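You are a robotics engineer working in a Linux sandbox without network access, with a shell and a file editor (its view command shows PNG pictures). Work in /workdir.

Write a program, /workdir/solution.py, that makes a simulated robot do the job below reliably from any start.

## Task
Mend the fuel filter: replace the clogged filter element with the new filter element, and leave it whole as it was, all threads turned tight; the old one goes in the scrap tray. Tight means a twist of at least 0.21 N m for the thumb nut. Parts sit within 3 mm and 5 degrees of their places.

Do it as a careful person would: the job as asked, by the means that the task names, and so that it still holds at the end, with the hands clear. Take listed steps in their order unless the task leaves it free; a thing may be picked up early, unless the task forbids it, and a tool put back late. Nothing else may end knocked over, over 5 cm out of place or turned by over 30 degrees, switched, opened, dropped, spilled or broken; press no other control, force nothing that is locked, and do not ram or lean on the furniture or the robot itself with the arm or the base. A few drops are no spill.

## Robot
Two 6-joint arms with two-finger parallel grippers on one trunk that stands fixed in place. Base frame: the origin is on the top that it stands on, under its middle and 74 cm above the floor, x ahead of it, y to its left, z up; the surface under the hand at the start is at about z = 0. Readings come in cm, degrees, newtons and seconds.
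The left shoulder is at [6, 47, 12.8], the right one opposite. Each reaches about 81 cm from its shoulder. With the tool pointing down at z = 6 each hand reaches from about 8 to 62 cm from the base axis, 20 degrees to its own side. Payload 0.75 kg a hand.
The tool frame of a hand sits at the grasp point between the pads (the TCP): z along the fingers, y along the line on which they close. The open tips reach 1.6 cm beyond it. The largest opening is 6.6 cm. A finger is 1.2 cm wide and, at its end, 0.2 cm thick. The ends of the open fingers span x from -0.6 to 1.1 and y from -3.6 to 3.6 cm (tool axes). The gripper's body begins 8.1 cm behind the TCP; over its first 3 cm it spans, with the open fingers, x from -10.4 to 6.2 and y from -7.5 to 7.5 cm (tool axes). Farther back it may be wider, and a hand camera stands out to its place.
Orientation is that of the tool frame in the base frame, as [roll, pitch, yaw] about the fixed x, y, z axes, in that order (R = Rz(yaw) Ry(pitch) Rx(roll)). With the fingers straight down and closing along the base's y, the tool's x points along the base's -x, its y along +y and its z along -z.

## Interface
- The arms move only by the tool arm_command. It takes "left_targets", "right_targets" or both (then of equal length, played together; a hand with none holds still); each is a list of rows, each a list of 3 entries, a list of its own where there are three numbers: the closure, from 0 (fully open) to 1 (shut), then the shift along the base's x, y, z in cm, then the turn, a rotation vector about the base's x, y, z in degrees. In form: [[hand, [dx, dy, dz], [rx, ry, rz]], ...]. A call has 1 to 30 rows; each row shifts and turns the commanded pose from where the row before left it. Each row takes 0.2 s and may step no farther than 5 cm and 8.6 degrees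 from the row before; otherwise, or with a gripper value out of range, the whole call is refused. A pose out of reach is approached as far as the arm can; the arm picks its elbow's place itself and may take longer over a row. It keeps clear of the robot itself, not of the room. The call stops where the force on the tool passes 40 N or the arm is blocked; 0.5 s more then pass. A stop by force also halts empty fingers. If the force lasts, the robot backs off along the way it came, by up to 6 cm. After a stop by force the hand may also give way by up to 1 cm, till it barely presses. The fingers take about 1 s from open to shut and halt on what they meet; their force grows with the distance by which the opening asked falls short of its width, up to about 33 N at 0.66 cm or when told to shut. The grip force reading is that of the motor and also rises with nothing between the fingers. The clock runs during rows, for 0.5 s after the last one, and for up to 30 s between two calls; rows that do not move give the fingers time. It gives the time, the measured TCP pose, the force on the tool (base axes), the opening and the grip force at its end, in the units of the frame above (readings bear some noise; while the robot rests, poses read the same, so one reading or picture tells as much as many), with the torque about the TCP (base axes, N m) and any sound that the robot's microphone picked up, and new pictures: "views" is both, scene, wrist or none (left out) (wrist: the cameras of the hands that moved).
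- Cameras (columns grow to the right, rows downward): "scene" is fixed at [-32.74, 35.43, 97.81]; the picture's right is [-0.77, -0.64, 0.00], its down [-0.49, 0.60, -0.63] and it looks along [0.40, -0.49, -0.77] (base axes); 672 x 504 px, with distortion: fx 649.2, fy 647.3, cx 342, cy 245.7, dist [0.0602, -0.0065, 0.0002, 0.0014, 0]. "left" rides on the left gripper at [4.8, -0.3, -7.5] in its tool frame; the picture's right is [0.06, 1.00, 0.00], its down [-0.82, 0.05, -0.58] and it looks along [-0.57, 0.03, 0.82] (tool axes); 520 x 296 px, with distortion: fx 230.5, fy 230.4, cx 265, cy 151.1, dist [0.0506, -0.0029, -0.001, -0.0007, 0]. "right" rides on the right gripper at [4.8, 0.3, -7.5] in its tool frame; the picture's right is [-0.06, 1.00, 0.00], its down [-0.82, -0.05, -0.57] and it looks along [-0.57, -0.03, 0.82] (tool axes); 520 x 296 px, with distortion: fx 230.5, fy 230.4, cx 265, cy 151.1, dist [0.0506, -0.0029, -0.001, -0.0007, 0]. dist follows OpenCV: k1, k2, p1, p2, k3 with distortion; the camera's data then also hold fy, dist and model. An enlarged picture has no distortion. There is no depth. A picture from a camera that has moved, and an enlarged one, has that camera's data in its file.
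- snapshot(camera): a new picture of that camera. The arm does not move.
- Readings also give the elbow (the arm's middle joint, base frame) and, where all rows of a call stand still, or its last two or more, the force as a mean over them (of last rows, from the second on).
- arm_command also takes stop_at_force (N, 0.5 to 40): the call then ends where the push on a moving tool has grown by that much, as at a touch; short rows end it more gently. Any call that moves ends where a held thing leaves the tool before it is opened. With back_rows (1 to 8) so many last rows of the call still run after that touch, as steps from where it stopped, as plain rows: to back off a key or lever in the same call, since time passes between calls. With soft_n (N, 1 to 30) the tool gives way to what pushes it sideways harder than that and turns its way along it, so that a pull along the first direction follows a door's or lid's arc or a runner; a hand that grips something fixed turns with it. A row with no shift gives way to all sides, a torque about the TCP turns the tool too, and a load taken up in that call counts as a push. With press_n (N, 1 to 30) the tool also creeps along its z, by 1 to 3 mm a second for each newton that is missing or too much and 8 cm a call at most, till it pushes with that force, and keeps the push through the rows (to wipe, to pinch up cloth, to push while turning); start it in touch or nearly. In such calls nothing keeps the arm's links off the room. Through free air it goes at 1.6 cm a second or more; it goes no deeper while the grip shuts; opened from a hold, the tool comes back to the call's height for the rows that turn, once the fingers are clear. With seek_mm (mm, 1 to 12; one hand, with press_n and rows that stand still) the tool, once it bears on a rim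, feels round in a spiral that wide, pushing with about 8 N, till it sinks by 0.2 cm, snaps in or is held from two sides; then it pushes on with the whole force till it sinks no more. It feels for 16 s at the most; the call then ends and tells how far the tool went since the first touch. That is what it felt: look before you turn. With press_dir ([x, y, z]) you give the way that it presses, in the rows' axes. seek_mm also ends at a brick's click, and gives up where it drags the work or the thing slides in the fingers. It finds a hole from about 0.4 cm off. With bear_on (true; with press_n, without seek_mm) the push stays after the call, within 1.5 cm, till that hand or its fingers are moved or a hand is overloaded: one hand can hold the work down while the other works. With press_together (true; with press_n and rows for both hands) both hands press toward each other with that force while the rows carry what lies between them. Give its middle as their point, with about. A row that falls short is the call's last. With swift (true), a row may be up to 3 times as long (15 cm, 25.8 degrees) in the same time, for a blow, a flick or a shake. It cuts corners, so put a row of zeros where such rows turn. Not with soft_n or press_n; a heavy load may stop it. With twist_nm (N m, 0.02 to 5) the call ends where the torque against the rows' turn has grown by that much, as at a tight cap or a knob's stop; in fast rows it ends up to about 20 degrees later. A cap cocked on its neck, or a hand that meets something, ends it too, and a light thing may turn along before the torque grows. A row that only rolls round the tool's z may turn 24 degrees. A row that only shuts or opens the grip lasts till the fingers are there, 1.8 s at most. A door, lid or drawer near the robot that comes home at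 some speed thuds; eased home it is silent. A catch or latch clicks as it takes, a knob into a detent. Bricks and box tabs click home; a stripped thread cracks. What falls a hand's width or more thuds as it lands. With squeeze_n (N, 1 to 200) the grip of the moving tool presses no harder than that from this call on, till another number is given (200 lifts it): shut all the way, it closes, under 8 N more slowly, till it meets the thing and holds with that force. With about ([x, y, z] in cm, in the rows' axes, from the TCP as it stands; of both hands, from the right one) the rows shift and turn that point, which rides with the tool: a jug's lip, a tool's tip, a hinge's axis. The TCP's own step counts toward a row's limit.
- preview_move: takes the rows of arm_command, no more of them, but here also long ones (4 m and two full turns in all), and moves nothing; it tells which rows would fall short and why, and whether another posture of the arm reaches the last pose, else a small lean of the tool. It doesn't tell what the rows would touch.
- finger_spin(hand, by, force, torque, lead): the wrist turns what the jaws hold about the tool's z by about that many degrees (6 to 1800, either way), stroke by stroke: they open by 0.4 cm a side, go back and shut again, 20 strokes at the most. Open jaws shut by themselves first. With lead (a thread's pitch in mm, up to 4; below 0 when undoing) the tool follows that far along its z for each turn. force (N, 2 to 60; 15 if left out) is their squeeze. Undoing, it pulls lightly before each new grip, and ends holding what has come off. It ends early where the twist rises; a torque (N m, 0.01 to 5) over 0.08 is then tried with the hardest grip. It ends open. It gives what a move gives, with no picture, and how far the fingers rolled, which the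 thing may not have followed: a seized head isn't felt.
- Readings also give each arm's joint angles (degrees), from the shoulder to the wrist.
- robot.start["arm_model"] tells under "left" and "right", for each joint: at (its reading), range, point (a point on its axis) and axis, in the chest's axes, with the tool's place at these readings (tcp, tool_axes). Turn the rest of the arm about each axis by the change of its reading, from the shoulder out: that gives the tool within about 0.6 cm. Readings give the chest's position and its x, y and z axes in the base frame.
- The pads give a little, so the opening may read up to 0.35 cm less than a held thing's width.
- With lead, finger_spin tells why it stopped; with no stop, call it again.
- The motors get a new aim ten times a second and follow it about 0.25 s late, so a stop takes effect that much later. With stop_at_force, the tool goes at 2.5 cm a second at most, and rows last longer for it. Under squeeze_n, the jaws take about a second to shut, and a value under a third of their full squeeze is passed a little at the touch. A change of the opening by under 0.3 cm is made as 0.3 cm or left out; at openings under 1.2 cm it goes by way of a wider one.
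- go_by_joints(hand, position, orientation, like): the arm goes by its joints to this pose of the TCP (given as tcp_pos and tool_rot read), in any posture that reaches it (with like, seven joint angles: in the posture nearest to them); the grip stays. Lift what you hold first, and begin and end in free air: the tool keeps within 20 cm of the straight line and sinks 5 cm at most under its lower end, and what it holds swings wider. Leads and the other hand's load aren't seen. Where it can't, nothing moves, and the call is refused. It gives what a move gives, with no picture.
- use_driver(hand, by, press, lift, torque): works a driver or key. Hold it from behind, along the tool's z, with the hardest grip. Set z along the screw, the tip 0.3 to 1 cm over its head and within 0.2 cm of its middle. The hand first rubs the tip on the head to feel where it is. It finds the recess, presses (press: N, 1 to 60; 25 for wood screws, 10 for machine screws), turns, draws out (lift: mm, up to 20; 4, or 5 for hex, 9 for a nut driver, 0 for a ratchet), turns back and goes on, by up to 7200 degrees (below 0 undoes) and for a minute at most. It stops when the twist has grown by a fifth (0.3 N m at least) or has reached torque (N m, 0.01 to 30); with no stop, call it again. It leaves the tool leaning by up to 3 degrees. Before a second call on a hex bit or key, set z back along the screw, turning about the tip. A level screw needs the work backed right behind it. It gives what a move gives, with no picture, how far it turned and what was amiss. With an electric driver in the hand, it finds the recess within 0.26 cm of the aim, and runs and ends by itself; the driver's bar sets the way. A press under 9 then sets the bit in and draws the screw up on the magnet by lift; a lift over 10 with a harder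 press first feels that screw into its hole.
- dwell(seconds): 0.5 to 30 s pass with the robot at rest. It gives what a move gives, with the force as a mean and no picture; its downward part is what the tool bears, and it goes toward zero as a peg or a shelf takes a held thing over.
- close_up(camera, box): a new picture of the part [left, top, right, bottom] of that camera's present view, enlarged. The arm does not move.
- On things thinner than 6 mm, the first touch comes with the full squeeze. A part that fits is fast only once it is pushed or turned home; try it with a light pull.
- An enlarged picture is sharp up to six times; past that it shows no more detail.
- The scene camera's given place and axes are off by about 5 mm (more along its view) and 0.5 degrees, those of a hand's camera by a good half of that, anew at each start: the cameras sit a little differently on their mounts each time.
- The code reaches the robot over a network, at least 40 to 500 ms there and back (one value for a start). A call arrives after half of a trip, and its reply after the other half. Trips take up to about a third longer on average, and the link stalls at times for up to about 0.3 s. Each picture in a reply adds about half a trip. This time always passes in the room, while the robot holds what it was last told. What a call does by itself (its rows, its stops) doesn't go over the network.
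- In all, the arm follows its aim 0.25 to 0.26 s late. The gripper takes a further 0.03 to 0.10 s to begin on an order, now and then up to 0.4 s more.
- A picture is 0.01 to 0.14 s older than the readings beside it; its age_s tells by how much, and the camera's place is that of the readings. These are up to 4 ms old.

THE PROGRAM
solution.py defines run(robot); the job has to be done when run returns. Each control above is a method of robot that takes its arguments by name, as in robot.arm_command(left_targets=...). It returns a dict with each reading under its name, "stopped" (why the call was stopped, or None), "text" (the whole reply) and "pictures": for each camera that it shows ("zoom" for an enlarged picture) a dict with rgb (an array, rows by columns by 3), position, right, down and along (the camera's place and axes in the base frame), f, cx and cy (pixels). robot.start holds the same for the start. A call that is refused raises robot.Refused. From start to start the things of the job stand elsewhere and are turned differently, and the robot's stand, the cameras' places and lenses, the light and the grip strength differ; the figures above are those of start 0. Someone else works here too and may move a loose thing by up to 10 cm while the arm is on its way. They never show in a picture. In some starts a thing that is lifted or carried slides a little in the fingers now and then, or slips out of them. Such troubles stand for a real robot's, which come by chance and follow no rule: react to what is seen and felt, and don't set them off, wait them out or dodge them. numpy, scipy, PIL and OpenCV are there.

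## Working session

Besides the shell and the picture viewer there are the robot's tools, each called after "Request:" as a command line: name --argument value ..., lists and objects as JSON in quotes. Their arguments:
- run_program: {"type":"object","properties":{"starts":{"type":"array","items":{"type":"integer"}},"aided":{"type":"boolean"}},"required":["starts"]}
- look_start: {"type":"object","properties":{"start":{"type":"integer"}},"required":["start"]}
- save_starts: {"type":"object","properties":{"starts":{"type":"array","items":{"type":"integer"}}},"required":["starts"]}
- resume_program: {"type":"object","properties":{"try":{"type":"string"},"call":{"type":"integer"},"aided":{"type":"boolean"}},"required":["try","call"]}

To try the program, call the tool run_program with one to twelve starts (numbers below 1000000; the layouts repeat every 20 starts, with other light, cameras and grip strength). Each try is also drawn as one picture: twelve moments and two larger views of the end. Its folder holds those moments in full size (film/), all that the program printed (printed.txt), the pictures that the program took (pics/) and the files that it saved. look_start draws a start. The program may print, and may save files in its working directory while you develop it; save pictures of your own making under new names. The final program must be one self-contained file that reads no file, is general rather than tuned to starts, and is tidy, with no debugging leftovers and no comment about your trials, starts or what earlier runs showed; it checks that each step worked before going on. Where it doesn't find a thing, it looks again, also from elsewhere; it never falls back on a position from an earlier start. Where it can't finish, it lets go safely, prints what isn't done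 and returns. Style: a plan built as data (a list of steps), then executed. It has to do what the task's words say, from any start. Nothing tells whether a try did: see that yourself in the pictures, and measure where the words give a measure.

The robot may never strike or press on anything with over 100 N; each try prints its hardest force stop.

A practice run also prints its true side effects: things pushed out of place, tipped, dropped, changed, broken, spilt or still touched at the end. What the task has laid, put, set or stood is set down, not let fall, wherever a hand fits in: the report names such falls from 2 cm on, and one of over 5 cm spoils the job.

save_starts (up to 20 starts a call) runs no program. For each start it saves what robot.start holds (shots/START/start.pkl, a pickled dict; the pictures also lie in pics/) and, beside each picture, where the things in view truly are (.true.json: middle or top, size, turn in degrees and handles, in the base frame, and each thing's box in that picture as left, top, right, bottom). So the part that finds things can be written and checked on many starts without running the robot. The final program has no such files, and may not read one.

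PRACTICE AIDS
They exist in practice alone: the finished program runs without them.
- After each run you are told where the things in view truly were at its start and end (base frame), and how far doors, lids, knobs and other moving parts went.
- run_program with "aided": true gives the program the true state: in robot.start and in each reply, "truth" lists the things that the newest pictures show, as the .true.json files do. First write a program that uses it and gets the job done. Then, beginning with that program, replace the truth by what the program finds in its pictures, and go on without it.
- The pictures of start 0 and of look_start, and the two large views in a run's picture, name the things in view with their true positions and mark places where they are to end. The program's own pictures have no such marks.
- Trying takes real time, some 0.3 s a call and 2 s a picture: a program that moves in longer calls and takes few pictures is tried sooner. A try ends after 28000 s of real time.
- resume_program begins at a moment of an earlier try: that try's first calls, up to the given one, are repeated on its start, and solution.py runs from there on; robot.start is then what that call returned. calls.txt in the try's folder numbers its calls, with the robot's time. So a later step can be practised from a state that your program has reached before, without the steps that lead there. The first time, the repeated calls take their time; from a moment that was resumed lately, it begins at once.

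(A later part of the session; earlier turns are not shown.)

```bash
cd /workdir && ls && ls runs | tail -20 && wc -l src/*.py && cat build.sh
```

```text
__pycache__
build.sh
dev
mont.py
pics
runs
shots
solution.py
src
start0
025_start0
026_start0
027_start0
027_start2
027_start9
028_start0
028_start2
028_start9
029_start40
029_start41
029_start43
029_start44
029_start45
029_start46
029_start47
029_start48
029_start50
029_start51
029_start53
029_start59
  114 src/10_head.py
  152 src/20_shapes.py
  153 src/30_vision.py
  132 src/35_finding.py
  180 src/40_arm.py
  103 src/45_eyes.py
   77 src/50_bench.py
  254 src/60_hand.py
   89 src/65_nut.py
  184 src/70_job.py
 1438 total
cd /workdir; cat src/*.py dev/dbg.py "$@" > solution.py; python3 -m py_compile solution.py
```

```bash
cd /workdir && cat src/10_head.py src/20_shapes.py src/30_vision.py
```

```text
"""Replace the element of a fuel filter: nut off, cover off, elements swapped, cover on, nut tight.

Lengths are in cm and angles in degrees. Poses are 4 x 4 matrices in the base frame.
"""
from collections import namedtuple

import cv2
import numpy as np
from numpy.linalg import inv, norm
from scipy.ndimage import maximum_filter1d
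from scipy.optimize import least_squares
from scipy.spatial.transform import Rotation


class Trouble(Exception):
    """A step did not work out, but may be tried again."""


# ---------------------------------------------------------------- geometry

def unit(v):
    return v / (norm(v, axis=-1, keepdims=True) + 1e-12)


def frame(rotation=None, place=(0, 0, 0)):
    pose = np.eye(4)
    pose[:3, 3] = place
    if rotation is not None:
        pose[:3, :3] = rotation
    return pose


def shift(x=0.0, y=0.0, z=0.0):
    return frame(place=(x, y, z))


def turn(x=0.0, y=0.0, z=0.0):
    return frame(cv2.Rodrigues(np.radians(np.array([x, y, z], float)))[0])


def from_vector(v):
    """The pose with this shift and rotation vector."""
    return shift(*v[:3]) @ turn(*v[3:])


def to_vector(pose):
    return np.r_[pose[:3, 3], Rotation.from_matrix(pose[:3, :3]).as_rotvec(degrees=True)]


def change(a, b):
    """The shift and the turn, both in base axes, that lead from pose a to pose b."""
    return to_vector(frame(b[:3, :3] @ a[:3, :3].T, b[:3, 3] - a[:3, 3]))


def changed(pose, v):
    return frame(turn(*v[3:])[:3, :3] @ pose[:3, :3], pose[:3, 3] + v[:3])


def apply(pose, points):
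    return np.asarray(points, float) @ pose[:3, :3].T + pose[:3, 3]


def axes_frame(axes, place):
    u, _, vt = np.linalg.svd(np.array(axes, float).T)
    return frame(u @ vt, place)


def bearing(v):
    return np.degrees(np.arctan2(v[1], v[0]))


def heading(angle):
    return np.array([np.cos(np.radians(angle)), np.sin(np.radians(angle)), 0.0])


def wrap(angle):
    return (angle + 180) % 360 - 180


def lean(pose):
    """The angle between the pose's z and the upright."""
    return np.degrees(np.arccos(np.clip(pose[2, 2], -1, 1)))


def swing(a, b):
    """The least rotation that takes direction a to direction b."""
    return frame(Rotation.align_vectors([b], [a])[0].as_matrix())


def straight(corners, pace):
    """Poses along straight lines through the corners, the first left out, at most pace cm or 7 degrees apart."""
    poses = []
    for a, b in zip(corners, corners[1:]):
        step = change(a, b)
        count = int(max(norm(step[:3]) / pace, norm(step[3:]) / 7)) + 1
        poses += [changed(a, step * (k + 1) / count) for k in range(count)]
    return poses


def apart(a, b):
    """The level distance between two poses."""
    return norm(a[:2, 3] - b[:2, 3])


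def yaw_of(pose):
    """The bearing square to the pose's y: for a hand, the way that its camera looks."""
    return bearing(pose[:2, 1]) - 90


def hand_pose(place, yaw, tilt=0.0):
    """Fingers down, the camera looking toward yaw, the tips raised that way by tilt."""
    return shift(*place) @ turn(z=yaw) @ turn(y=180 - tilt)


# ---------------------------------------------------------------- shapes

# What an edge looks like, going from inside a shape to outside it.
DARK, BRASS, BRIGHT, EITHER = range(4)
# An edge point is a row: place (3), tangent (3), outward direction (3), tone.


class Lathe:
    """A turned shape. Its profile runs from the top's middle outward and down.

    Each corner is (radius, height, tone of the outline from there on, tone of the ring there).
    """

    def __init__(self, *corners):
        self.corners = np.array([corner[:2] for corner in corners], float)
        self.outlines = [corner[2] for corner in corners]
        self.rings = [corner[3] if len(corner) > 3 else None for corner in corners]
        self.sides = np.diff(self.corners, axis=0)
        self.normals = unit(np.c_[-self.sides[:, 1], self.sides[:, 0]])
        self.radius, self.height = self.corners.max(0)

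    @staticmethod
    def spun(profile, angles):
        """(radial, axial) pairs as vectors at these angles round the axis."""
        profile = np.broadcast_to(profile, (len(angles), 2))
        return np.c_[profile[:, 0] * np.cos(angles), profile[:, 0] * np.sin(angles), profile[:, 1]]

    def edges(self, eye):
        rows = []
        for k in range(1, len(self.sides)):
            count = max(20, int(38 * np.sqrt(self.corners[k, 0])))
            angles = (np.arange(count) + 0.5) * 2 * np.pi / count
            points = self.spun(self.corners[k], angles)
            before, after = (((eye - points) * self.spun(n, angles)).sum(1) > 0 for n in self.normals[k - 1:k + 1])
            if self.rings[k] is not None:
                tone, shown = self.rings[k], before | after
                outward = -unit(np.where(after[:, None], self.sides[k], self.sides[k - 1]))
            elif self.outlines[k] is not None and self.normals[k - 1] @ self.sides[k] < 0:
                tone, shown, outward = self.outlines[k], before != after, self.normals[k - 1] + self.normals[k]
            else:
                continue
            tangents = self.spun((1, 0), angles + np.pi / 2)
            rows.append(np.c_[points, tangents, self.spun(outward, angles), np.full(count, tone)][shown])
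        for corner, side, normal, tone in zip(self.corners, self.sides, self.normals, self.outlines):
            if tone is None or normal[0] < 0.3 or norm(side) < 0.25:
                continue
            graze = (corner[0] - normal[1] * (eye[2] - corner[1]) / normal[0]) / (norm(eye[:2]) + 1e-6)
            if abs(graze) < 0.97:
                count = max(1, int(norm(side) / 0.35))
                along = corner + np.outer((np.arange(count) + 0.5) / count, side)
                for sign in (1, -1):
                    angles = np.full(count, np.arctan2(eye[1], eye[0]) + sign * np.arccos(graze))
                    rows.append(np.c_[self.spun(along, angles), self.spun(unit(side), angles),
                                      self.spun(normal, angles), np.full(count, tone)])
        return np.vstack(rows)

    def hides(self, eye, points):
        length = norm(eye - points, axis=1)
        (x, y, z), (dx, dy, dz) = points.T, unit(eye - points).T
        hidden = np.zeros(len(points), bool)
        for (r0, z0), (r1, z1) in zip(self.corners[:-1], self.corners[1:]):
            if z0 == z1:
                t = (z0 - z) / (dz + 1e-12)
                radius = np.hypot(x + t * dx, y + t * dy)
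                hidden |= (t > 0.06) & (t < length) & (radius >= min(r0, r1)) & (radius <= max(r0, r1))
                continue
            slope = (r1 - r0) / (z1 - z0)
            radius = r0 + slope * (z - z0)
            a = dx * dx + dy * dy - (slope * dz) ** 2 + 1e-12
            b = x * dx + y * dy - radius * slope * dz
            square = b * b - a * (x * x + y * y - radius * radius)
            for sign in (1, -1):
                t = (-b + sign * np.sqrt(np.maximum(square, 0))) / a
                within = (z + t * dz >= min(z0, z1)) & (z + t * dz <= max(z0, z1))
                hidden |= (square > 1e-6) & (t > 0.06) & (t < length) & within
        return hidden


class Flat:
    """A shape given by fixed edges, which hides nothing."""

    def __init__(self, edges):
        self.rows = np.vstack(edges)

    def edges(self, eye):
        return self.rows

    def hides(self, eye, points):
        return np.zeros(len(points), bool)


def straight_edge(a, b, outward, tone, count):
    a, b = np.array(a, float), np.array(b, float)
    points = a + np.outer(np.linspace(0.08, 0.92, count), b - a)
    return np.c_[points, np.tile(np.r_[unit(b - a), outward, tone], (count, 1))]


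class Plate(Flat):
    """The filter's black foot with its four bright bolts."""

    HALF = np.array([6.53, 5.03])

    def __init__(self):
        angles = np.arange(12) * np.pi / 6
        outward, tangents = Lathe.spun((1, 0), angles), Lathe.spun((1, 0), angles + np.pi / 2)
        super().__init__([np.c_[(5.45 * a, 3.95 * b, 0.82) + 0.447 * outward, tangents, outward, np.full(12, BRIGHT)]
                          for a in (1, -1) for b in (1, -1)])

    def edges(self, eye):
        rows = [self.rows]
        for outward in np.array([[1, 0], [0, 1], [-1, 0], [0, -1]]):
            middle, half = outward * self.HALF, outward[::-1] * self.HALF
            z = 0.0 if (eye[:2] - middle) @ outward > 0 else 0.62
            rows.append(straight_edge([*(middle - half), z], [*(middle + half), z], [*outward, 0], DARK, 20))
        return np.vstack(rows)


def finger_edges(width):
    """The outline of both fingertips in the tool frame, as the hand's camera sees it."""
    lines = [((0.6, 0.0, 1.577), (-0.205, 0.0, 1.568), (0, -1, 1)),
             ((-0.205, 0.0, 1.568), (-1.147, 0.265, -0.944), (-1, -1, 0)),
             ((0.808, 0.018, 1.576), (1.219, 0.916, -0.443), (1, 0, 1))]
    gap = np.array([0, width / 2, 0])
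    return Flat([straight_edge((a + gap) * side, (b + gap) * side, outward * side, DARK, 14)
                 for a, b, outward in lines for side in np.array([[1, 1, 1], [1, -1, 1]])])


def element(sides):
    return Lathe((0.9, 0, None), (0.9, 8.2, None, BRIGHT), (2.62, 8.2, DARK), (2.7, 8.12, DARK), (2.7, 7.9, DARK),
                 (2.6, 7.9, sides), (2.6, 0.3, None), (2.7, 0.3, DARK), (2.7, 0, DARK), (0.9, 0, None))


NUT = Lathe((0.425, 0, None), (0.425, 1.8, None, BRASS), (1.526, 1.8, BRASS), (1.606, 1.72, BRASS),
            (1.606, 0.58, BRASS), (0.9, 0.58, BRASS), (0.9, 0, BRASS), (0.425, 0, None))
COVER = Lathe((0.6, 3.6, None), (0.6, 5.8, None), (1.5, 5.8, DARK), (1.6, 5.7, DARK), (1.6, 4.02, None),
              (3.55, 4.02, DARK), (3.7, 3.87, DARK), (3.7, 0, DARK), (3.4, 0, None), (3.4, 3.6, None),
              (0.6, 3.6, None))
NEW_ELEMENT, OLD_ELEMENT = element(BRASS), element(DARK)
BOWL = Lathe((0, 13.9, None), (0.4, 13.9, None), (0.4, 12.2, None), (0.52, 12.2, None), (0.52, 1.8, None),
             (3.05, 1.8, None), (3.05, 7.45, None, BRIGHT), (3.25, 7.45, None), (3.25, 6.7, None),
             (3.83, 6.7, EITHER), (3.83, 1.1, None, DARK), (3.84, 0.65, None), (0, 0.65, None))
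PLATE = Plate()

# One finger's bulk in the tool frame, y counted from its pad.
FINGER = np.array([(x * half, y, z) for half, thick, z in ((0.7, 0.25, 1.7), (1.4, 1.2, -1.0), (1.9, 3.2, -4.0))
                   for x in (1, -1) for y in (-0.05, thick)])
# The bulk of the open hand: fingers, rail, the bracket on its far side and the camera on its near side.
HAND = np.vstack([(FINGER + (0, 3.3, 0)) * (1, side, 1) for side in (1, -1)] +
                 [[(x, y, -7.0) for x in (-2.5, 2.5, 6.5) for y in np.linspace(-7.5, 7.5, 7)],
                  [(x, y, -8.1) for x in (-10.4, -7.8, -5.2) for y in (-3, 0, 3)]])


# ---------------------------------------------------------------- seeing

def given_pose(picture):
    return axes_frame([picture["right"], picture["down"], picture["along"]], picture["position"])


class View:
    """A picture, and the pose of the camera that took it."""

    def __init__(self, picture, pose):
        self.rgb, self.pose = picture["rgb"], pose
        self.size = np.array(self.rgb.shape[1::-1])
        self.focal = picture["f"]
        self.matrix = np.array([[picture["f"], 0, picture["cx"]],
                                [0, picture.get("fy", picture["f"]), picture["cy"]], [0, 0, 1]])
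        self.distortion = np.array(picture.get("dist", np.zeros(5)), float)
        self.colour = cv2.GaussianBlur(self.rgb.astype(np.float32), (0, 0), 0.8)
        self.tones = np.dstack([self.colour.mean(2), self.colour[..., 0] - self.colour[..., 2]])
        self.blind = np.zeros(self.rgb.shape[:2], np.uint8)

    @property
    def eye(self):
        return self.pose[:3, 3]

    def depth(self, points):
        return (np.asarray(points) - self.eye) @ self.pose[:3, 2]

    def pixels(self, points):
        local = (np.asarray(points) - self.eye) @ self.pose[:3, :3]
        x, y = (local[..., k] / np.maximum(local[..., 2], 0.5) for k in (0, 1))
        k1, k2, p1, p2, _ = self.distortion
        r2 = np.minimum(x * x + y * y, 4.0)
        gain = 1 + k1 * r2 + k2 * r2 * r2
        bent = np.stack([x * gain + 2 * p1 * x * y + p2 * (r2 + 2 * x * x),
                         y * gain + p1 * (r2 + 2 * y * y) + 2 * p2 * x * y], -1)
        return bent * self.matrix.diagonal()[:2] + self.matrix[:2, 2]

    def on_level(self, pixels, z):
        """Where the rays through these pixels meet the height z."""
        flat = cv2.undistortPoints(np.array(pixels, float).reshape(-1, 1, 2), self.matrix, self.distortion)[:, 0]
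        rays = np.c_[flat, np.ones(len(flat))] @ self.pose[:3, :3].T
        return self.eye + rays * ((z - self.eye[2]) / np.minimum(rays[:, 2], -1e-3))[:, None]

    def sample(self, image, pixels):
        pixels = np.asarray(pixels, np.float32)
        grid = pixels if pixels.ndim == 3 else pixels[None]
        values = cv2.remap(image, grid[..., 0], grid[..., 1], cv2.INTER_LINEAR, borderMode=cv2.BORDER_REPLICATE)
        return values if pixels.ndim == 3 else values[0]

    def shows(self, pixels):
        inside = ((pixels > 3) & (pixels < self.size - 4)).all(-1)
        return inside & (self.sample(self.blind, pixels) == 0)

    def blank(self, points):
        """Disregard what lies behind the hull of these points."""
        hull = cv2.convexHull(np.clip(self.pixels(points), -1e4, 1e4).round().astype(np.int32))
        cv2.fillConvexPoly(self.blind, hull, 255)


def outline(view, model, pose, others=()):
    """The edge points of a model (shapes, each at its height) that nothing hides from the camera."""
    eye = apply(inv(pose), view.eye)
    rows = np.vstack([shape.edges(eye - (0, 0, z)) + np.r_[0, 0, z, np.zeros(7)] for shape, z in model])
    for shape, place in [(shape, pose @ shift(z=z)) for shape, z in model] + list(others):
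        rows = rows[~shape.hides(apply(inv(place), view.eye), apply(inv(place) @ pose, rows[:, :3]))]
    return rows


def in_picture(view, rows, pose):
    """The pixels of edge points and their outward normals in the picture."""
    pixels, ahead, outside = (view.pixels(apply(pose, rows[:, :3] + 0.01 * step))
                              for step in (0, rows[:, 3:6], rows[:, 6:9]))
    normals = unit(ahead - pixels)[:, ::-1] * (-1, 1)
    return pixels, normals * np.sign(((outside - pixels) * normals).sum(1))[:, None]


def contrast(slopes, tones):
    """How much the changes in brightness and in yellowness speak for an edge of each tone."""
    light, yellow = slopes[..., 0], slopes[..., 1]
    return np.select([tones == DARK, tones == BRIGHT, tones == BRASS], [light, -light, -yellow], abs(light))


def nearest_edges(view, pixels, normals, tones, reach):
    """For each point, how far along its normal the best edge lies, and how clear that is (0 to 1)."""
    steps = np.arange(-reach - 2, reach + 2.01, 0.5)
    line = pixels[:, None] + steps[None, :, None] * normals[:, None]
    across = (normals[:, ::-1] * (-1, 1))[:, None]
    profile = sum(view.sample(view.tones, line + side * across) for side in (-1.5, 0, 1.5)) / 3
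    rise, steps = contrast(profile[:, 4:] - profile[:, :-4], tones[:, None]), steps[3:-3]
    level = np.where(tones[:, None] == BRASS, 30, (profile[:, 5:-1, 0] + profile[:, 1:-5, 0]) / 6 + 8)
    before, middle, after = rise[:, :-2], rise[:, 1:-1], rise[:, 2:]
    clear = np.where((middle >= before) & (middle > after), np.clip(middle / level, 0, 1), 0)
    best = np.arange(len(pixels)), np.argmax(clear * np.exp(-0.5 * (steps / reach) ** 2), 1)
    bend = np.minimum(before[best] - 2 * middle[best] + after[best], -1e-6)
    return steps[best[1]] + 0.25 * np.clip((before[best] - after[best]) / bend, -2, 2), clear[best]


def best_slide(view, rows, pose, span):
    """The slide across the picture, of up to span pixels, that lays an outline best on its edges."""
    stride = max(1.0, span / 22)
    pixels, normals = in_picture(view, rows[::2], pose)
    smooth = cv2.GaussianBlur(view.tones, (0, 0), max(1.0, stride))
    grid = np.arange(-span, span + 0.01, stride)
    slides = np.stack(np.meshgrid(grid, grid), -1).reshape(-1, 2)
    spots = pixels[None] + slides[:, None]
    slopes = view.sample(smooth, spots + stride * normals) - view.sample(smooth, spots - stride * normals)
    votes = np.clip(contrast(slopes, rows[None, ::2, 9]), -10, 25) * view.shows(spots)
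    return slides[np.argmax(votes.sum(1) * (1 - 0.15 * (norm(slides, axis=1) / span) ** 2))]


Fit = namedtuple("Fit", "pose weight support count")


def fit(view, model, pose, freedom, pivot=0.0, search=0.0, reach=0.4, others=()):
    """Lay a model's outline on the picture's edges.

    freedom is how far the pose may be off along and about its own axes, round the point at height pivot.
    search and reach (cm) bound the first slide of the whole outline and each point's look for its edge.
    support is the share of the points in view that end on an edge.
    """
    start = pose = pose @ shift(z=pivot)
    model = [(shape, z - pivot) for shape, z in model]
    scale = view.focal / max(view.depth(pose[:3, 3]), 4.0)
    nothing = Fit(pose @ shift(z=-pivot), np.zeros((6, 6)), 0.0, 0)
    rows = outline(view, model, pose, others)
    if len(rows) < 12:
        return nothing
    if search:
        pose = shift(*view.pose[:3, :2] @ best_slide(view, rows, pose, search * scale) / scale) @ pose
    prior = np.diag(1 / np.array(freedom, float) ** 2)
    nudges = [from_vector(v) for v in np.eye(6) * 1e-3]
    for span in np.geomspace(max(reach * scale, 2.5), 2.0, 6):
        rows = outline(view, model, pose, others)
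        if len(rows) >= 12:
            rows = rows[view.shows(view.pixels(apply(pose, rows[:, :3])))]
        if len(rows) < 12:
            return nothing
        pixels, normals = in_picture(view, rows, pose)
        offsets, clear = nearest_edges(view, pixels, normals, rows[:, 9], span)
        jacobian = np.stack([((view.pixels(apply(pose @ nudge, rows[:, :3])) - pixels) * normals).sum(1) * 1e3
                             for nudge in nudges], 1)
        step, spread = np.zeros(6), max(0.6, span / 4)
        for _ in range(5):
            misses = offsets - jacobian @ step
            weights = np.where(clear > 0.12, clear, 0) / (1 + (misses / spread) ** 2) / (2.5 * spread) ** 2
            weight = jacobian.T @ (weights[:, None] * jacobian)
            step = np.linalg.solve(weight + prior,
                                   jacobian.T @ (weights * offsets) - prior @ to_vector(inv(start) @ pose))
        pose = pose @ from_vector(step)
    good = (clear > 0.15) & (abs(misses) < max(1.0, 0.04 * scale))
    return Fit(pose @ shift(z=-pivot), weight, good.mean(), good.sum())
```

```bash
cd /workdir && cat src/35_finding.py src/40_arm.py src/45_eyes.py
```

```text
# ---------------------------------------------------------------- finding things on the table

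PLAIN, BLACK, YELLOW, RED, UNSEEN = range(5)
TABLE_LOW, TABLE_HIGH = np.array([-15.0, -62.0]), np.array([60.0, 62.0])


def drum(radius, low, high):
    """Points that enclose a cylinder."""
    angles = np.arange(16) * np.pi / 8
    return np.vstack([Lathe.spun((radius, z), angles) for z in (low, high)])


def block(x, y, low, high):
    return np.array([(a, b, z) for a in (-x, x) for b in (-y, y) for z in (low, high)])


def table_grid(low, high, cell, z=0.0):
    x, y = np.meshgrid(*(np.arange(a, b, cell) for a, b in zip(low, high)), indexing="ij")
    return np.dstack([x, y, np.full_like(x, z)])


def top_view(view, image, grid, unseen):
    """What an image of the view shows at each point of a grid."""
    pixels = view.pixels(grid)
    ahead = view.depth(grid) > 0.55 * norm(grid - view.eye, axis=-1)
    values = cv2.remap(image, *pixels.astype(np.float32).transpose(2, 0, 1), cv2.INTER_NEAREST)
    return np.where(view.shows(pixels) & ahead, values, unseen).astype(np.uint8)


def balanced(view):
    """The picture's colours as shares of the bare table's."""
    grid = table_grid((0, -45), (40, 45), 1.0)
    seen = top_view(view, np.ones_like(view.blind), grid, 0) > 0
    colours = view.sample(view.colour, view.pixels(grid))[seen] if seen.sum() > 200 else view.colour.reshape(-1, 3)
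    light = colours.mean(1)
    return view.colour / np.median(colours[light > 0.6 * np.percentile(light, 90)], axis=0)


def colour_classes(view):
    red, green, blue = balanced(view).transpose(2, 0, 1)
    return np.select([(red > 2 * green) & (red > 0.22), (red + green > 3.1 * blue + 0.08) & (red > 0.9 * green),
                      red + green + blue < 1.25], [RED, YELLOW, BLACK], PLAIN).astype(np.uint8)


def stencil(eye, pieces, pose, level, cell):
    """The colour classes of a thing and of a margin round it, as the eye sees them against a level."""
    outlines = []
    for points, colour in sorted(((apply(pose, points), colour) for points, colour in pieces),
                                 key=lambda piece: (piece[0].mean(0) - eye) @ pose[:3, 2] *
                                 np.sign((eye - pose[:3, 3]) @ pose[:3, 2])):
        cast = eye[:2] + (points[:, :2] - eye[:2]) * ((eye[2] - level) / (eye[2] - points[:, 2]))[:, None]
        outlines.append(((cast - pose[:2, 3]) / cell, colour))
    half = int(max(abs(points).max() for points, _ in outlines)) + 6
    image = np.full((2 * half + 1,) * 2, UNSEEN, np.uint8)
    for points, colour in outlines:
        cv2.fillConvexPoly(image, cv2.convexHull(((points[:, ::-1] + half) * 16).astype(np.int32)), colour, shift=4)
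    distance = cv2.distanceTransform((image == UNSEEN).astype(np.uint8), cv2.DIST_L2, 3)
    return image, (distance > 1) & (distance < 4.5)


Match = namedtuple("Match", "score pose")


def matches(view, pieces, postures, low=TABLE_LOW, high=TABLE_HIGH):
    """The places where a thing of these coloured pieces may be, best first, with a score up to 1."""
    classes, found = colour_classes(view), []
    cell, reach = 0.3, 11
    for posture in postures:
        heights = np.vstack([apply(posture, points) for points, _ in pieces])[:, 2]
        level = heights.mean()
        if view.eye[2] < heights.max() + 6:
            continue
        for tile in table_grid(low + reach * cell, high + reach * cell, 2 * reach * cell).reshape(-1, 3):
            if not top_view(view, np.ones_like(classes), (tile + (0, 0, level))[None, None], 0).all():
                continue
            image, margin = stencil(view.eye, pieces, shift(*tile) @ posture, level, cell)
            span = (len(image) // 2 + reach) * cell
            middle = tile[:2] + posture[:2, 3]
            seen = top_view(view, classes, table_grid(middle - span, middle + span + cell / 2, cell, level), UNSEEN)
            tests = [(image == colour, seen == colour) for colour in np.unique(image) if colour != UNSEEN]
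            tests.append((margin, ~np.isin(seen, [colour for _, colour in pieces])))
            shares = [cv2.matchTemplate(np.float32(np.where(seen == UNSEEN, 0.4, right)),
                                        np.float32(where / where.sum()), cv2.TM_CCORR) for where, right in tests]
            scores = np.prod(np.maximum(shares, 0), axis=0) ** (2 / len(shares))
            best = np.unravel_index(scores.argmax(), scores.shape)
            found.append(Match(scores[best], shift(*tile) @ shift(*(np.array(best) - reach) * cell) @ posture))
    return distinct(found)


def distinct(found):
    """The best matches that lie apart from each other."""
    kept = []
    for match in sorted(found, key=lambda match: -match.score):
        if match.score > 0.2 and all(norm(match.pose[:2, 3] - other.pose[:2, 3]) > 4 for other in kept):
            kept.append(match)
    return kept


FILTER_PIECES = [(block(6.5, 5, 0, 0.6), BLACK), (drum(3.7, 0.6, 10.8), BLACK),
                 (drum(1.6, 10.8, 13.2), BLACK), (drum(1.6, 13.2, 14.4), YELLOW)]
NEW_PIECES = [(drum(2.7, 0, 0.3), BLACK), (drum(2.65, 0.3, 7.9), YELLOW), (drum(2.7, 7.9, 8.2), BLACK)]
OLD_PIECES = [(drum(2.7, 0, 8.2), BLACK)]
COVER_PIECES = [(drum(3.7, 0, 4), BLACK), (drum(1.6, 4, 5.8), BLACK)]
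NUT_PIECES = [(drum(1.6, 0.5, 1.8), YELLOW)]
TRAY_PIECES = [(block(7.5, 6.5, 0, 3.5), RED)]


class Table:
    """Where the pictures have shown bare table."""

    CELL = 0.5

    def __init__(self):
        self.grid = table_grid(TABLE_LOW, TABLE_HIGH, self.CELL)
        self.bare = np.zeros(self.grid.shape[:2], np.uint8)

    def add(self, view):
        colour = balanced(view)
        light = colour.mean(2) + 0.01
        relief = cv2.morphologyEx(light, cv2.MORPH_GRADIENT, np.ones((3, 3)))
        even = (light > 0.5) & (np.ptp(colour, axis=2) < 0.13 * light) & (relief < 0.09 * light)
        seen = top_view(view, cv2.erode(np.uint8(even), np.ones((3, 3))), self.grid, 0)
        self.bare |= cv2.morphologyEx(seen, cv2.MORPH_OPEN, cv2.getStructuringElement(cv2.MORPH_ELLIPSE, (11, 11)))

    def room(self, points):
        """How far each point is from the bare table's border; below 0 outside it."""
        inside, outside = (cv2.distanceTransform(cells, cv2.DIST_L2, 5) for cells in (self.bare, 1 - self.bare))
        index = ((np.asarray(points)[..., :2] - TABLE_LOW) / self.CELL).round().astype(int)
        index = np.clip(index, 0, np.array(self.bare.shape) - 1)
        return (inside - outside)[index[..., 0], index[..., 1]] * self.CELL


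# ---------------------------------------------------------------- arms

JOINTS = [0, 1, 3, 4, 5, 6]
OPEN_WIDTH = 6.6
STILL = np.array([0.06, 0.12, 0.15, 0.12, 0.15, 0.2])


class Arm:
    """One arm, driven in true poses.

    Its joints read off by `offsets`, and friction keeps each `slack` behind its aim.
    Both are learnt while it works.
    """

    def __init__(self, link, side):
        self.link, self.side = link, side
        start = link.reply
        model = start["arm_model"][side]
        chest = axes_frame(start["chest axes"], start["chest position"])
        self.zero = np.array(model["at"])[JOINTS]
        self.limits = np.array(model["range"])[JOINTS]
        self.points = apply(chest, model["point"])[JOINTS]
        self.axes = unit(np.array(model["axis"])[JOINTS] @ chest[:3, :3].T)
        self.home = chest @ axes_frame(model["tool_axes"], model["tcp"])
        self.shoulder = self.points[1]
        self.wrist = apply(inv(self.home), self.points[4])
        self.span = norm(self.points[2] - self.shoulder) + norm(self.points[4] - self.points[2])
        self.roll_sign = np.sign(self.axes[5] @ self.home[:3, 2])
        self.offsets = np.zeros(6)
        self.slack = np.array([0.25, 0.7, 0.6, 0.2, 0.15, 0.3])
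        self.way, self.bias = np.zeros(6), np.zeros(6)
        self.goal, self.moved = self.joints(), np.zeros(6, bool)
        self.mount = inv(self.reading()) @ given_pose(link.robot.start["pictures"][side])
        self.aim = self.holding(self.joints())
        self.closure = 0.0

    def value(self, name):
        return np.array(self.link.reply[f"{self.side}_{name}"])

    def reading(self):
        rotation = Rotation.from_euler("xyz", self.value("tool_rot"), degrees=True)
        return frame(rotation.as_matrix(), self.value("tcp_pos"))

    def joints(self):
        """The joint readings, refined by the finer reading of the tool's place."""
        joints = self.value("joint angles")[JOINTS]
        pose, jacobian = self.chain(joints)
        weights = np.array([10, 10, 10, 1, 1, 1])
        rows = np.r_[jacobian * weights[:, None], np.eye(6)]
        errors = np.r_[change(pose, self.reading()) * weights, np.zeros(6)]
        return joints + np.linalg.lstsq(rows, errors, rcond=None)[0]

    def chain(self, joints):
        """The tool's pose and the arm's Jacobian at these joint angles."""
        pose, axes, points = np.eye(4), [], []
        for axis, point, angle in zip(self.axes, self.points, joints - self.zero):
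            axes.append(pose[:3, :3] @ axis)
            points.append(apply(pose, point))
            rotation = cv2.Rodrigues(axis * np.radians(angle))[0]
            pose = pose @ frame(rotation, point - rotation @ point)
        pose = pose @ self.home
        levers = np.radians(np.cross(axes, pose[:3, 3] - np.array(points)))
        return pose, np.c_[levers, axes].T

    def pose(self):
        return self.chain(self.joints() + self.offsets)[0]

    def holding(self, joints):
        """The command under which the arm, sagging at shoulder and elbow, rests at these readings."""
        reach = norm(apply(self.chain(joints)[0], self.wrist)[:2] - self.shoulder[:2])
        return self.chain(joints - np.array([0, 0.034 * reach - 0.55, 0.7, 0, 0, 0]))[0]

    def facing(self, place):
        return bearing(np.asarray(place)[:2] - self.shoulder[:2])

    def rolled(self):
        """The wrist's roll about the tool's z."""
        return self.joints()[5] * self.roll_sign

    def spare(self, pose):
        """How much farther than to this pose the arm could stretch."""
        return self.span - norm(apply(pose, self.wrist) - self.shoulder)

    def solve(self, pose, near=None):
        """The joint readings at a pose, elbow up, or just short of it at full stretch; None if out of reach."""
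        wrist, short = apply(pose, self.wrist), max(0.0, 0.8 - self.spare(pose))
        if short > 2:
            return None
        pose = shift(*short * unit(self.shoulder - wrist)) @ pose
        if near is None:
            waist = wrap(self.facing(wrist) - self.facing(self.points[4])) * self.axes[0, 2]
            near = np.array([self.zero[0] + waist, 15, 70, 0, 80, 0])
            near[5] = to_vector(inv(self.chain(near)[0]) @ pose)[5] * self.roll_sign
        joints = near
        for _ in range(25):
            reached, jacobian = self.chain(joints + self.offsets)
            error = change(reached, pose)
            if norm(error) < 0.01:
                inside = (joints > self.limits[:, 0] + 2) & (joints < self.limits[:, 1] - 2)
                return joints if inside.all() else None
            step = np.linalg.lstsq(jacobian, error, rcond=None)[0]
            joints = joints + step * min(1.0, 30 / abs(step).max())
        return None

    def play(self, aims, **options):
        """Command these poses, one a row. True if the arm went through all of them."""
        rows = []
        for aim in aims:
            step = change(self.aim, aim)
            count = int(max(norm(step[:3]) / 4.9, norm(step[3:]) / 8.4)) + 1
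            rows += [[self.closure, (step[:3] / count).tolist(), (step[3:] / count).tolist()]] * count
            self.aim = aim
        return self.send(rows, **options)

    def send(self, rows, **options):
        for first in range(0, len(rows), 30):
            targets = {f"{self.side}_targets": rows[first:first + 30]}
            if self.link.call("arm_command", **targets, **options)["stopped"]:
                self.aim = self.holding(self.joints())
                return False
        return True

    def follow(self, poses, **options):
        """Go through these poses, each joint's aim leading it by its slack. True if the arm went through."""
        aims, last = [], self.joints()
        self.goal, self.moved = last, np.zeros(6, bool)
        for pose in poses:
            self.goal = self.solve(pose, self.goal)
            if self.goal is None:
                raise Trouble(f"the {self.side} arm cannot reach {pose[:3, 3].round(1)}")
            moving = abs(self.goal - last) > STILL
            self.way = np.where(moving, np.sign(self.goal - last), self.way)
            last, self.moved = np.where(moving, self.goal, last), self.moved | moving
            aims.append(self.holding(self.goal + self.bias + self.way * self.slack))
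        return self.play(aims, **options)

    def learn(self):
        """After a short move through free air, correct slack and bias by where the joints came to rest."""
        error = np.clip(self.joints() - self.goal, -0.5, 0.5)
        self.slack = np.clip(self.slack - 0.3 * error * self.way * self.moved, 0.05, 1.5)
        self.bias = np.clip(self.bias - 0.3 * error, -0.8, 0.8)

    def relax(self):
        """Stop pushing."""
        self.way = np.zeros(6)
        self.play([self.holding(self.joints() + self.bias)])

    def trim(self):
        """In free air, rock the joints ever less, so that they come to rest on their aim."""
        centre = self.joints() + self.bias
        pose, jacobian = self.chain(centre)
        way = np.sign(np.linalg.solve(jacobian, np.r_[0, 0, 0, heading(self.facing(pose[:3, 3]) + 45)]))
        sizes = [1.0, 1.0, -1.0, -1.0, 0.8, 0.8, -0.65, -0.65, 0.5, 0.5, -0.4, -0.4, 0.2, 0.0]
        through = self.play([self.holding(centre + size * way * (1.6 * self.slack + 0.3)) for size in sizes])
        self.aim, self.way, self.bias = self.holding(self.joints()), np.zeros(6), np.zeros(6)
        return through

    def between(self, start, goal, share):
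        """A pose on the straight way from start to goal, on which the wrist rolls within its range."""
        ends = [(self.facing(pose[:3, 3]), yaw_of(pose)) for pose in (start, goal)]
        rolls = [wrap(facing - yaw) for facing, yaw in ends]
        first, last = (turn(z=-yaw_of(pose)) @ pose for pose in (start, goal))
        place = start[:3, 3] + share * (goal[:3, 3] - start[:3, 3])
        yaw = self.facing(place) - rolls[0] - share * (rolls[1] - rolls[0])
        return frame((turn(z=yaw) @ changed(first, share * change(first, last)))[:3, :3], place)

    def grip(self, width):
        """Set the fingers to this opening; 0 shuts them. Returns the opening that they end at."""
        self.closure = float(np.clip(1 - width / OPEN_WIDTH, 0, 1))
        self.play([self.aim] * 2)
        return float(self.value("width"))

    def roll(self, angle, pace=23.0, rest=0, **options):
        """Roll about the tool's own axis, then stand still for some rows. True if the arm went through."""
        count = int(abs(angle) / pace) + 1
        rows = [[self.closure, [0, 0, 0], (self.aim[:3, 2] * angle / count).tolist()]] * count
        self.aim = self.aim @ turn(z=angle)
        return self.send(rows + [[self.closure, [0, 0, 0], [0, 0, 0]]] * rest, **options)


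# ---------------------------------------------------------------- cameras

class Link:
    """The robot, with its newest readings."""

    def __init__(self, robot):
        self.robot, self.reply = robot, dict(robot.start)

    def call(self, name, **arguments):
        try:
            reply = getattr(self.robot, name)(**arguments)
        except self.robot.Refused as refusal:
            raise Trouble(f"{name} was refused: {refusal}") from refusal
        self.reply.update(reply)
        return reply


class Camera:
    """The scene camera, or the one on an arm."""

    def __init__(self, link, arm=None):
        self.link, self.arm, self.name = link, arm, arm.side if arm else "scene"
        self.lens = link.robot.start["pictures"][self.name]
        self.stand = given_pose(self.lens)

    def pose(self):
        return self.arm.pose() @ self.arm.mount if self.arm else self.stand

    def view(self, picture, fingers=False):
        view = View(picture, self.pose())
        if self.arm and not fingers:
            for side in (1, -1):
                view.blank(apply(self.arm.pose(), (FINGER + (0, self.arm.value("width") / 2, 0)) * (1, side, 1)))
        return view

    def look(self):
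        return self.view(self.link.call("snapshot", camera=self.name)["pictures"][self.name])

    def look_at(self, points, fingers=False):
        """An enlarged picture that holds these points."""
        whole = View(self.lens, self.pose())
        pixels = np.clip(whole.pixels(points), 0, whole.size)
        half = whole.size / 2 * np.clip((np.ptp(pixels, axis=0) / whole.size).max(), 1 / 5, 1)
        middle = np.clip((pixels.min(0) + pixels.max(0)) / 2, half, whole.size - half)
        box = np.r_[middle - half, middle + half].round().astype(int).tolist()
        return self.view(self.link.call("close_up", camera=self.name, box=box)["pictures"]["zoom"], fingers)


def around(pose, radius, low, high):
    """Points that enclose a cylinder about the pose's z."""
    return apply(pose, drum(radius, low, high))


Sighting = namedtuple("Sighting", "joints seen root")


class Calibration:
    """An arm's joint offsets, its camera's mount and the filter's place, from what that camera saw."""

    PIVOT = 10.0

    def __init__(self, arm, filter_pose):
        self.arm, self.filter = arm, filter_pose
        self.first_mount, self.first_filter, self.state = arm.mount, filter_pose, np.zeros(15)
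        self.of_filter, self.of_fingers = [], []
        self.usual = [arm.solve(hand_pose(arm.shoulder * (1, 1, 0) + r * heading(arm.facing((20, 0))) + (0, 0, 14),
                                          arm.facing((20, 0)))) for r in (35, 50)]

    def sighting(self, view, found, pivot, floor):
        """floor: the doubt, in cm and degrees, that is left however sharp the picture is."""
        doubt = inv(found.weight + 1e-3 * np.eye(6)) + np.diag(np.repeat(floor, 3) ** 2)
        return Sighting(self.arm.joints(), inv(view.pose) @ found.pose @ shift(z=pivot),
                        np.linalg.cholesky(inv(doubt)).T)

    def add_filter(self, view, found):
        self.of_filter.append(self.sighting(view, found, self.PIVOT, (0.02, 0.05)))
        self.solve()

    def add_fingers(self, view, found):
        self.of_fingers.append(self.sighting(view, found, 0.0, (0.02, 0.05)))
        self.solve()

    def unpack(self, state):
        place = shift(*state[12:14]) @ self.first_filter @ turn(z=state[14])
        return state[:6], self.first_mount @ from_vector(state[6:12]), place

    def misfit(self, state):
        offsets, mount, place = self.unpack(state)
        chain = self.arm.chain
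        parts = [state / np.r_[4, 1, 1, 4, 1, 5, [0.25] * 3, [0.35] * 3, 1.5, 1.5, 10]]
        parts += [change(chain(joints)[0], chain(joints + offsets)[0])[:3] / 0.6 for joints in self.usual]
        parts += [s.root @ to_vector(inv(mount @ s.seen)) for s in self.of_fingers]
        parts += [s.root @ to_vector(inv(chain(s.joints + offsets)[0] @ mount @ s.seen) @ place @ shift(z=self.PIVOT))
                  for s in self.of_filter]
        return np.concatenate(parts)

    def solve(self):
        self.state = least_squares(self.misfit, self.state, loss="soft_l1", f_scale=3.0, max_nfev=20).x
        self.arm.offsets, self.arm.mount, self.filter = self.unpack(self.state)
```

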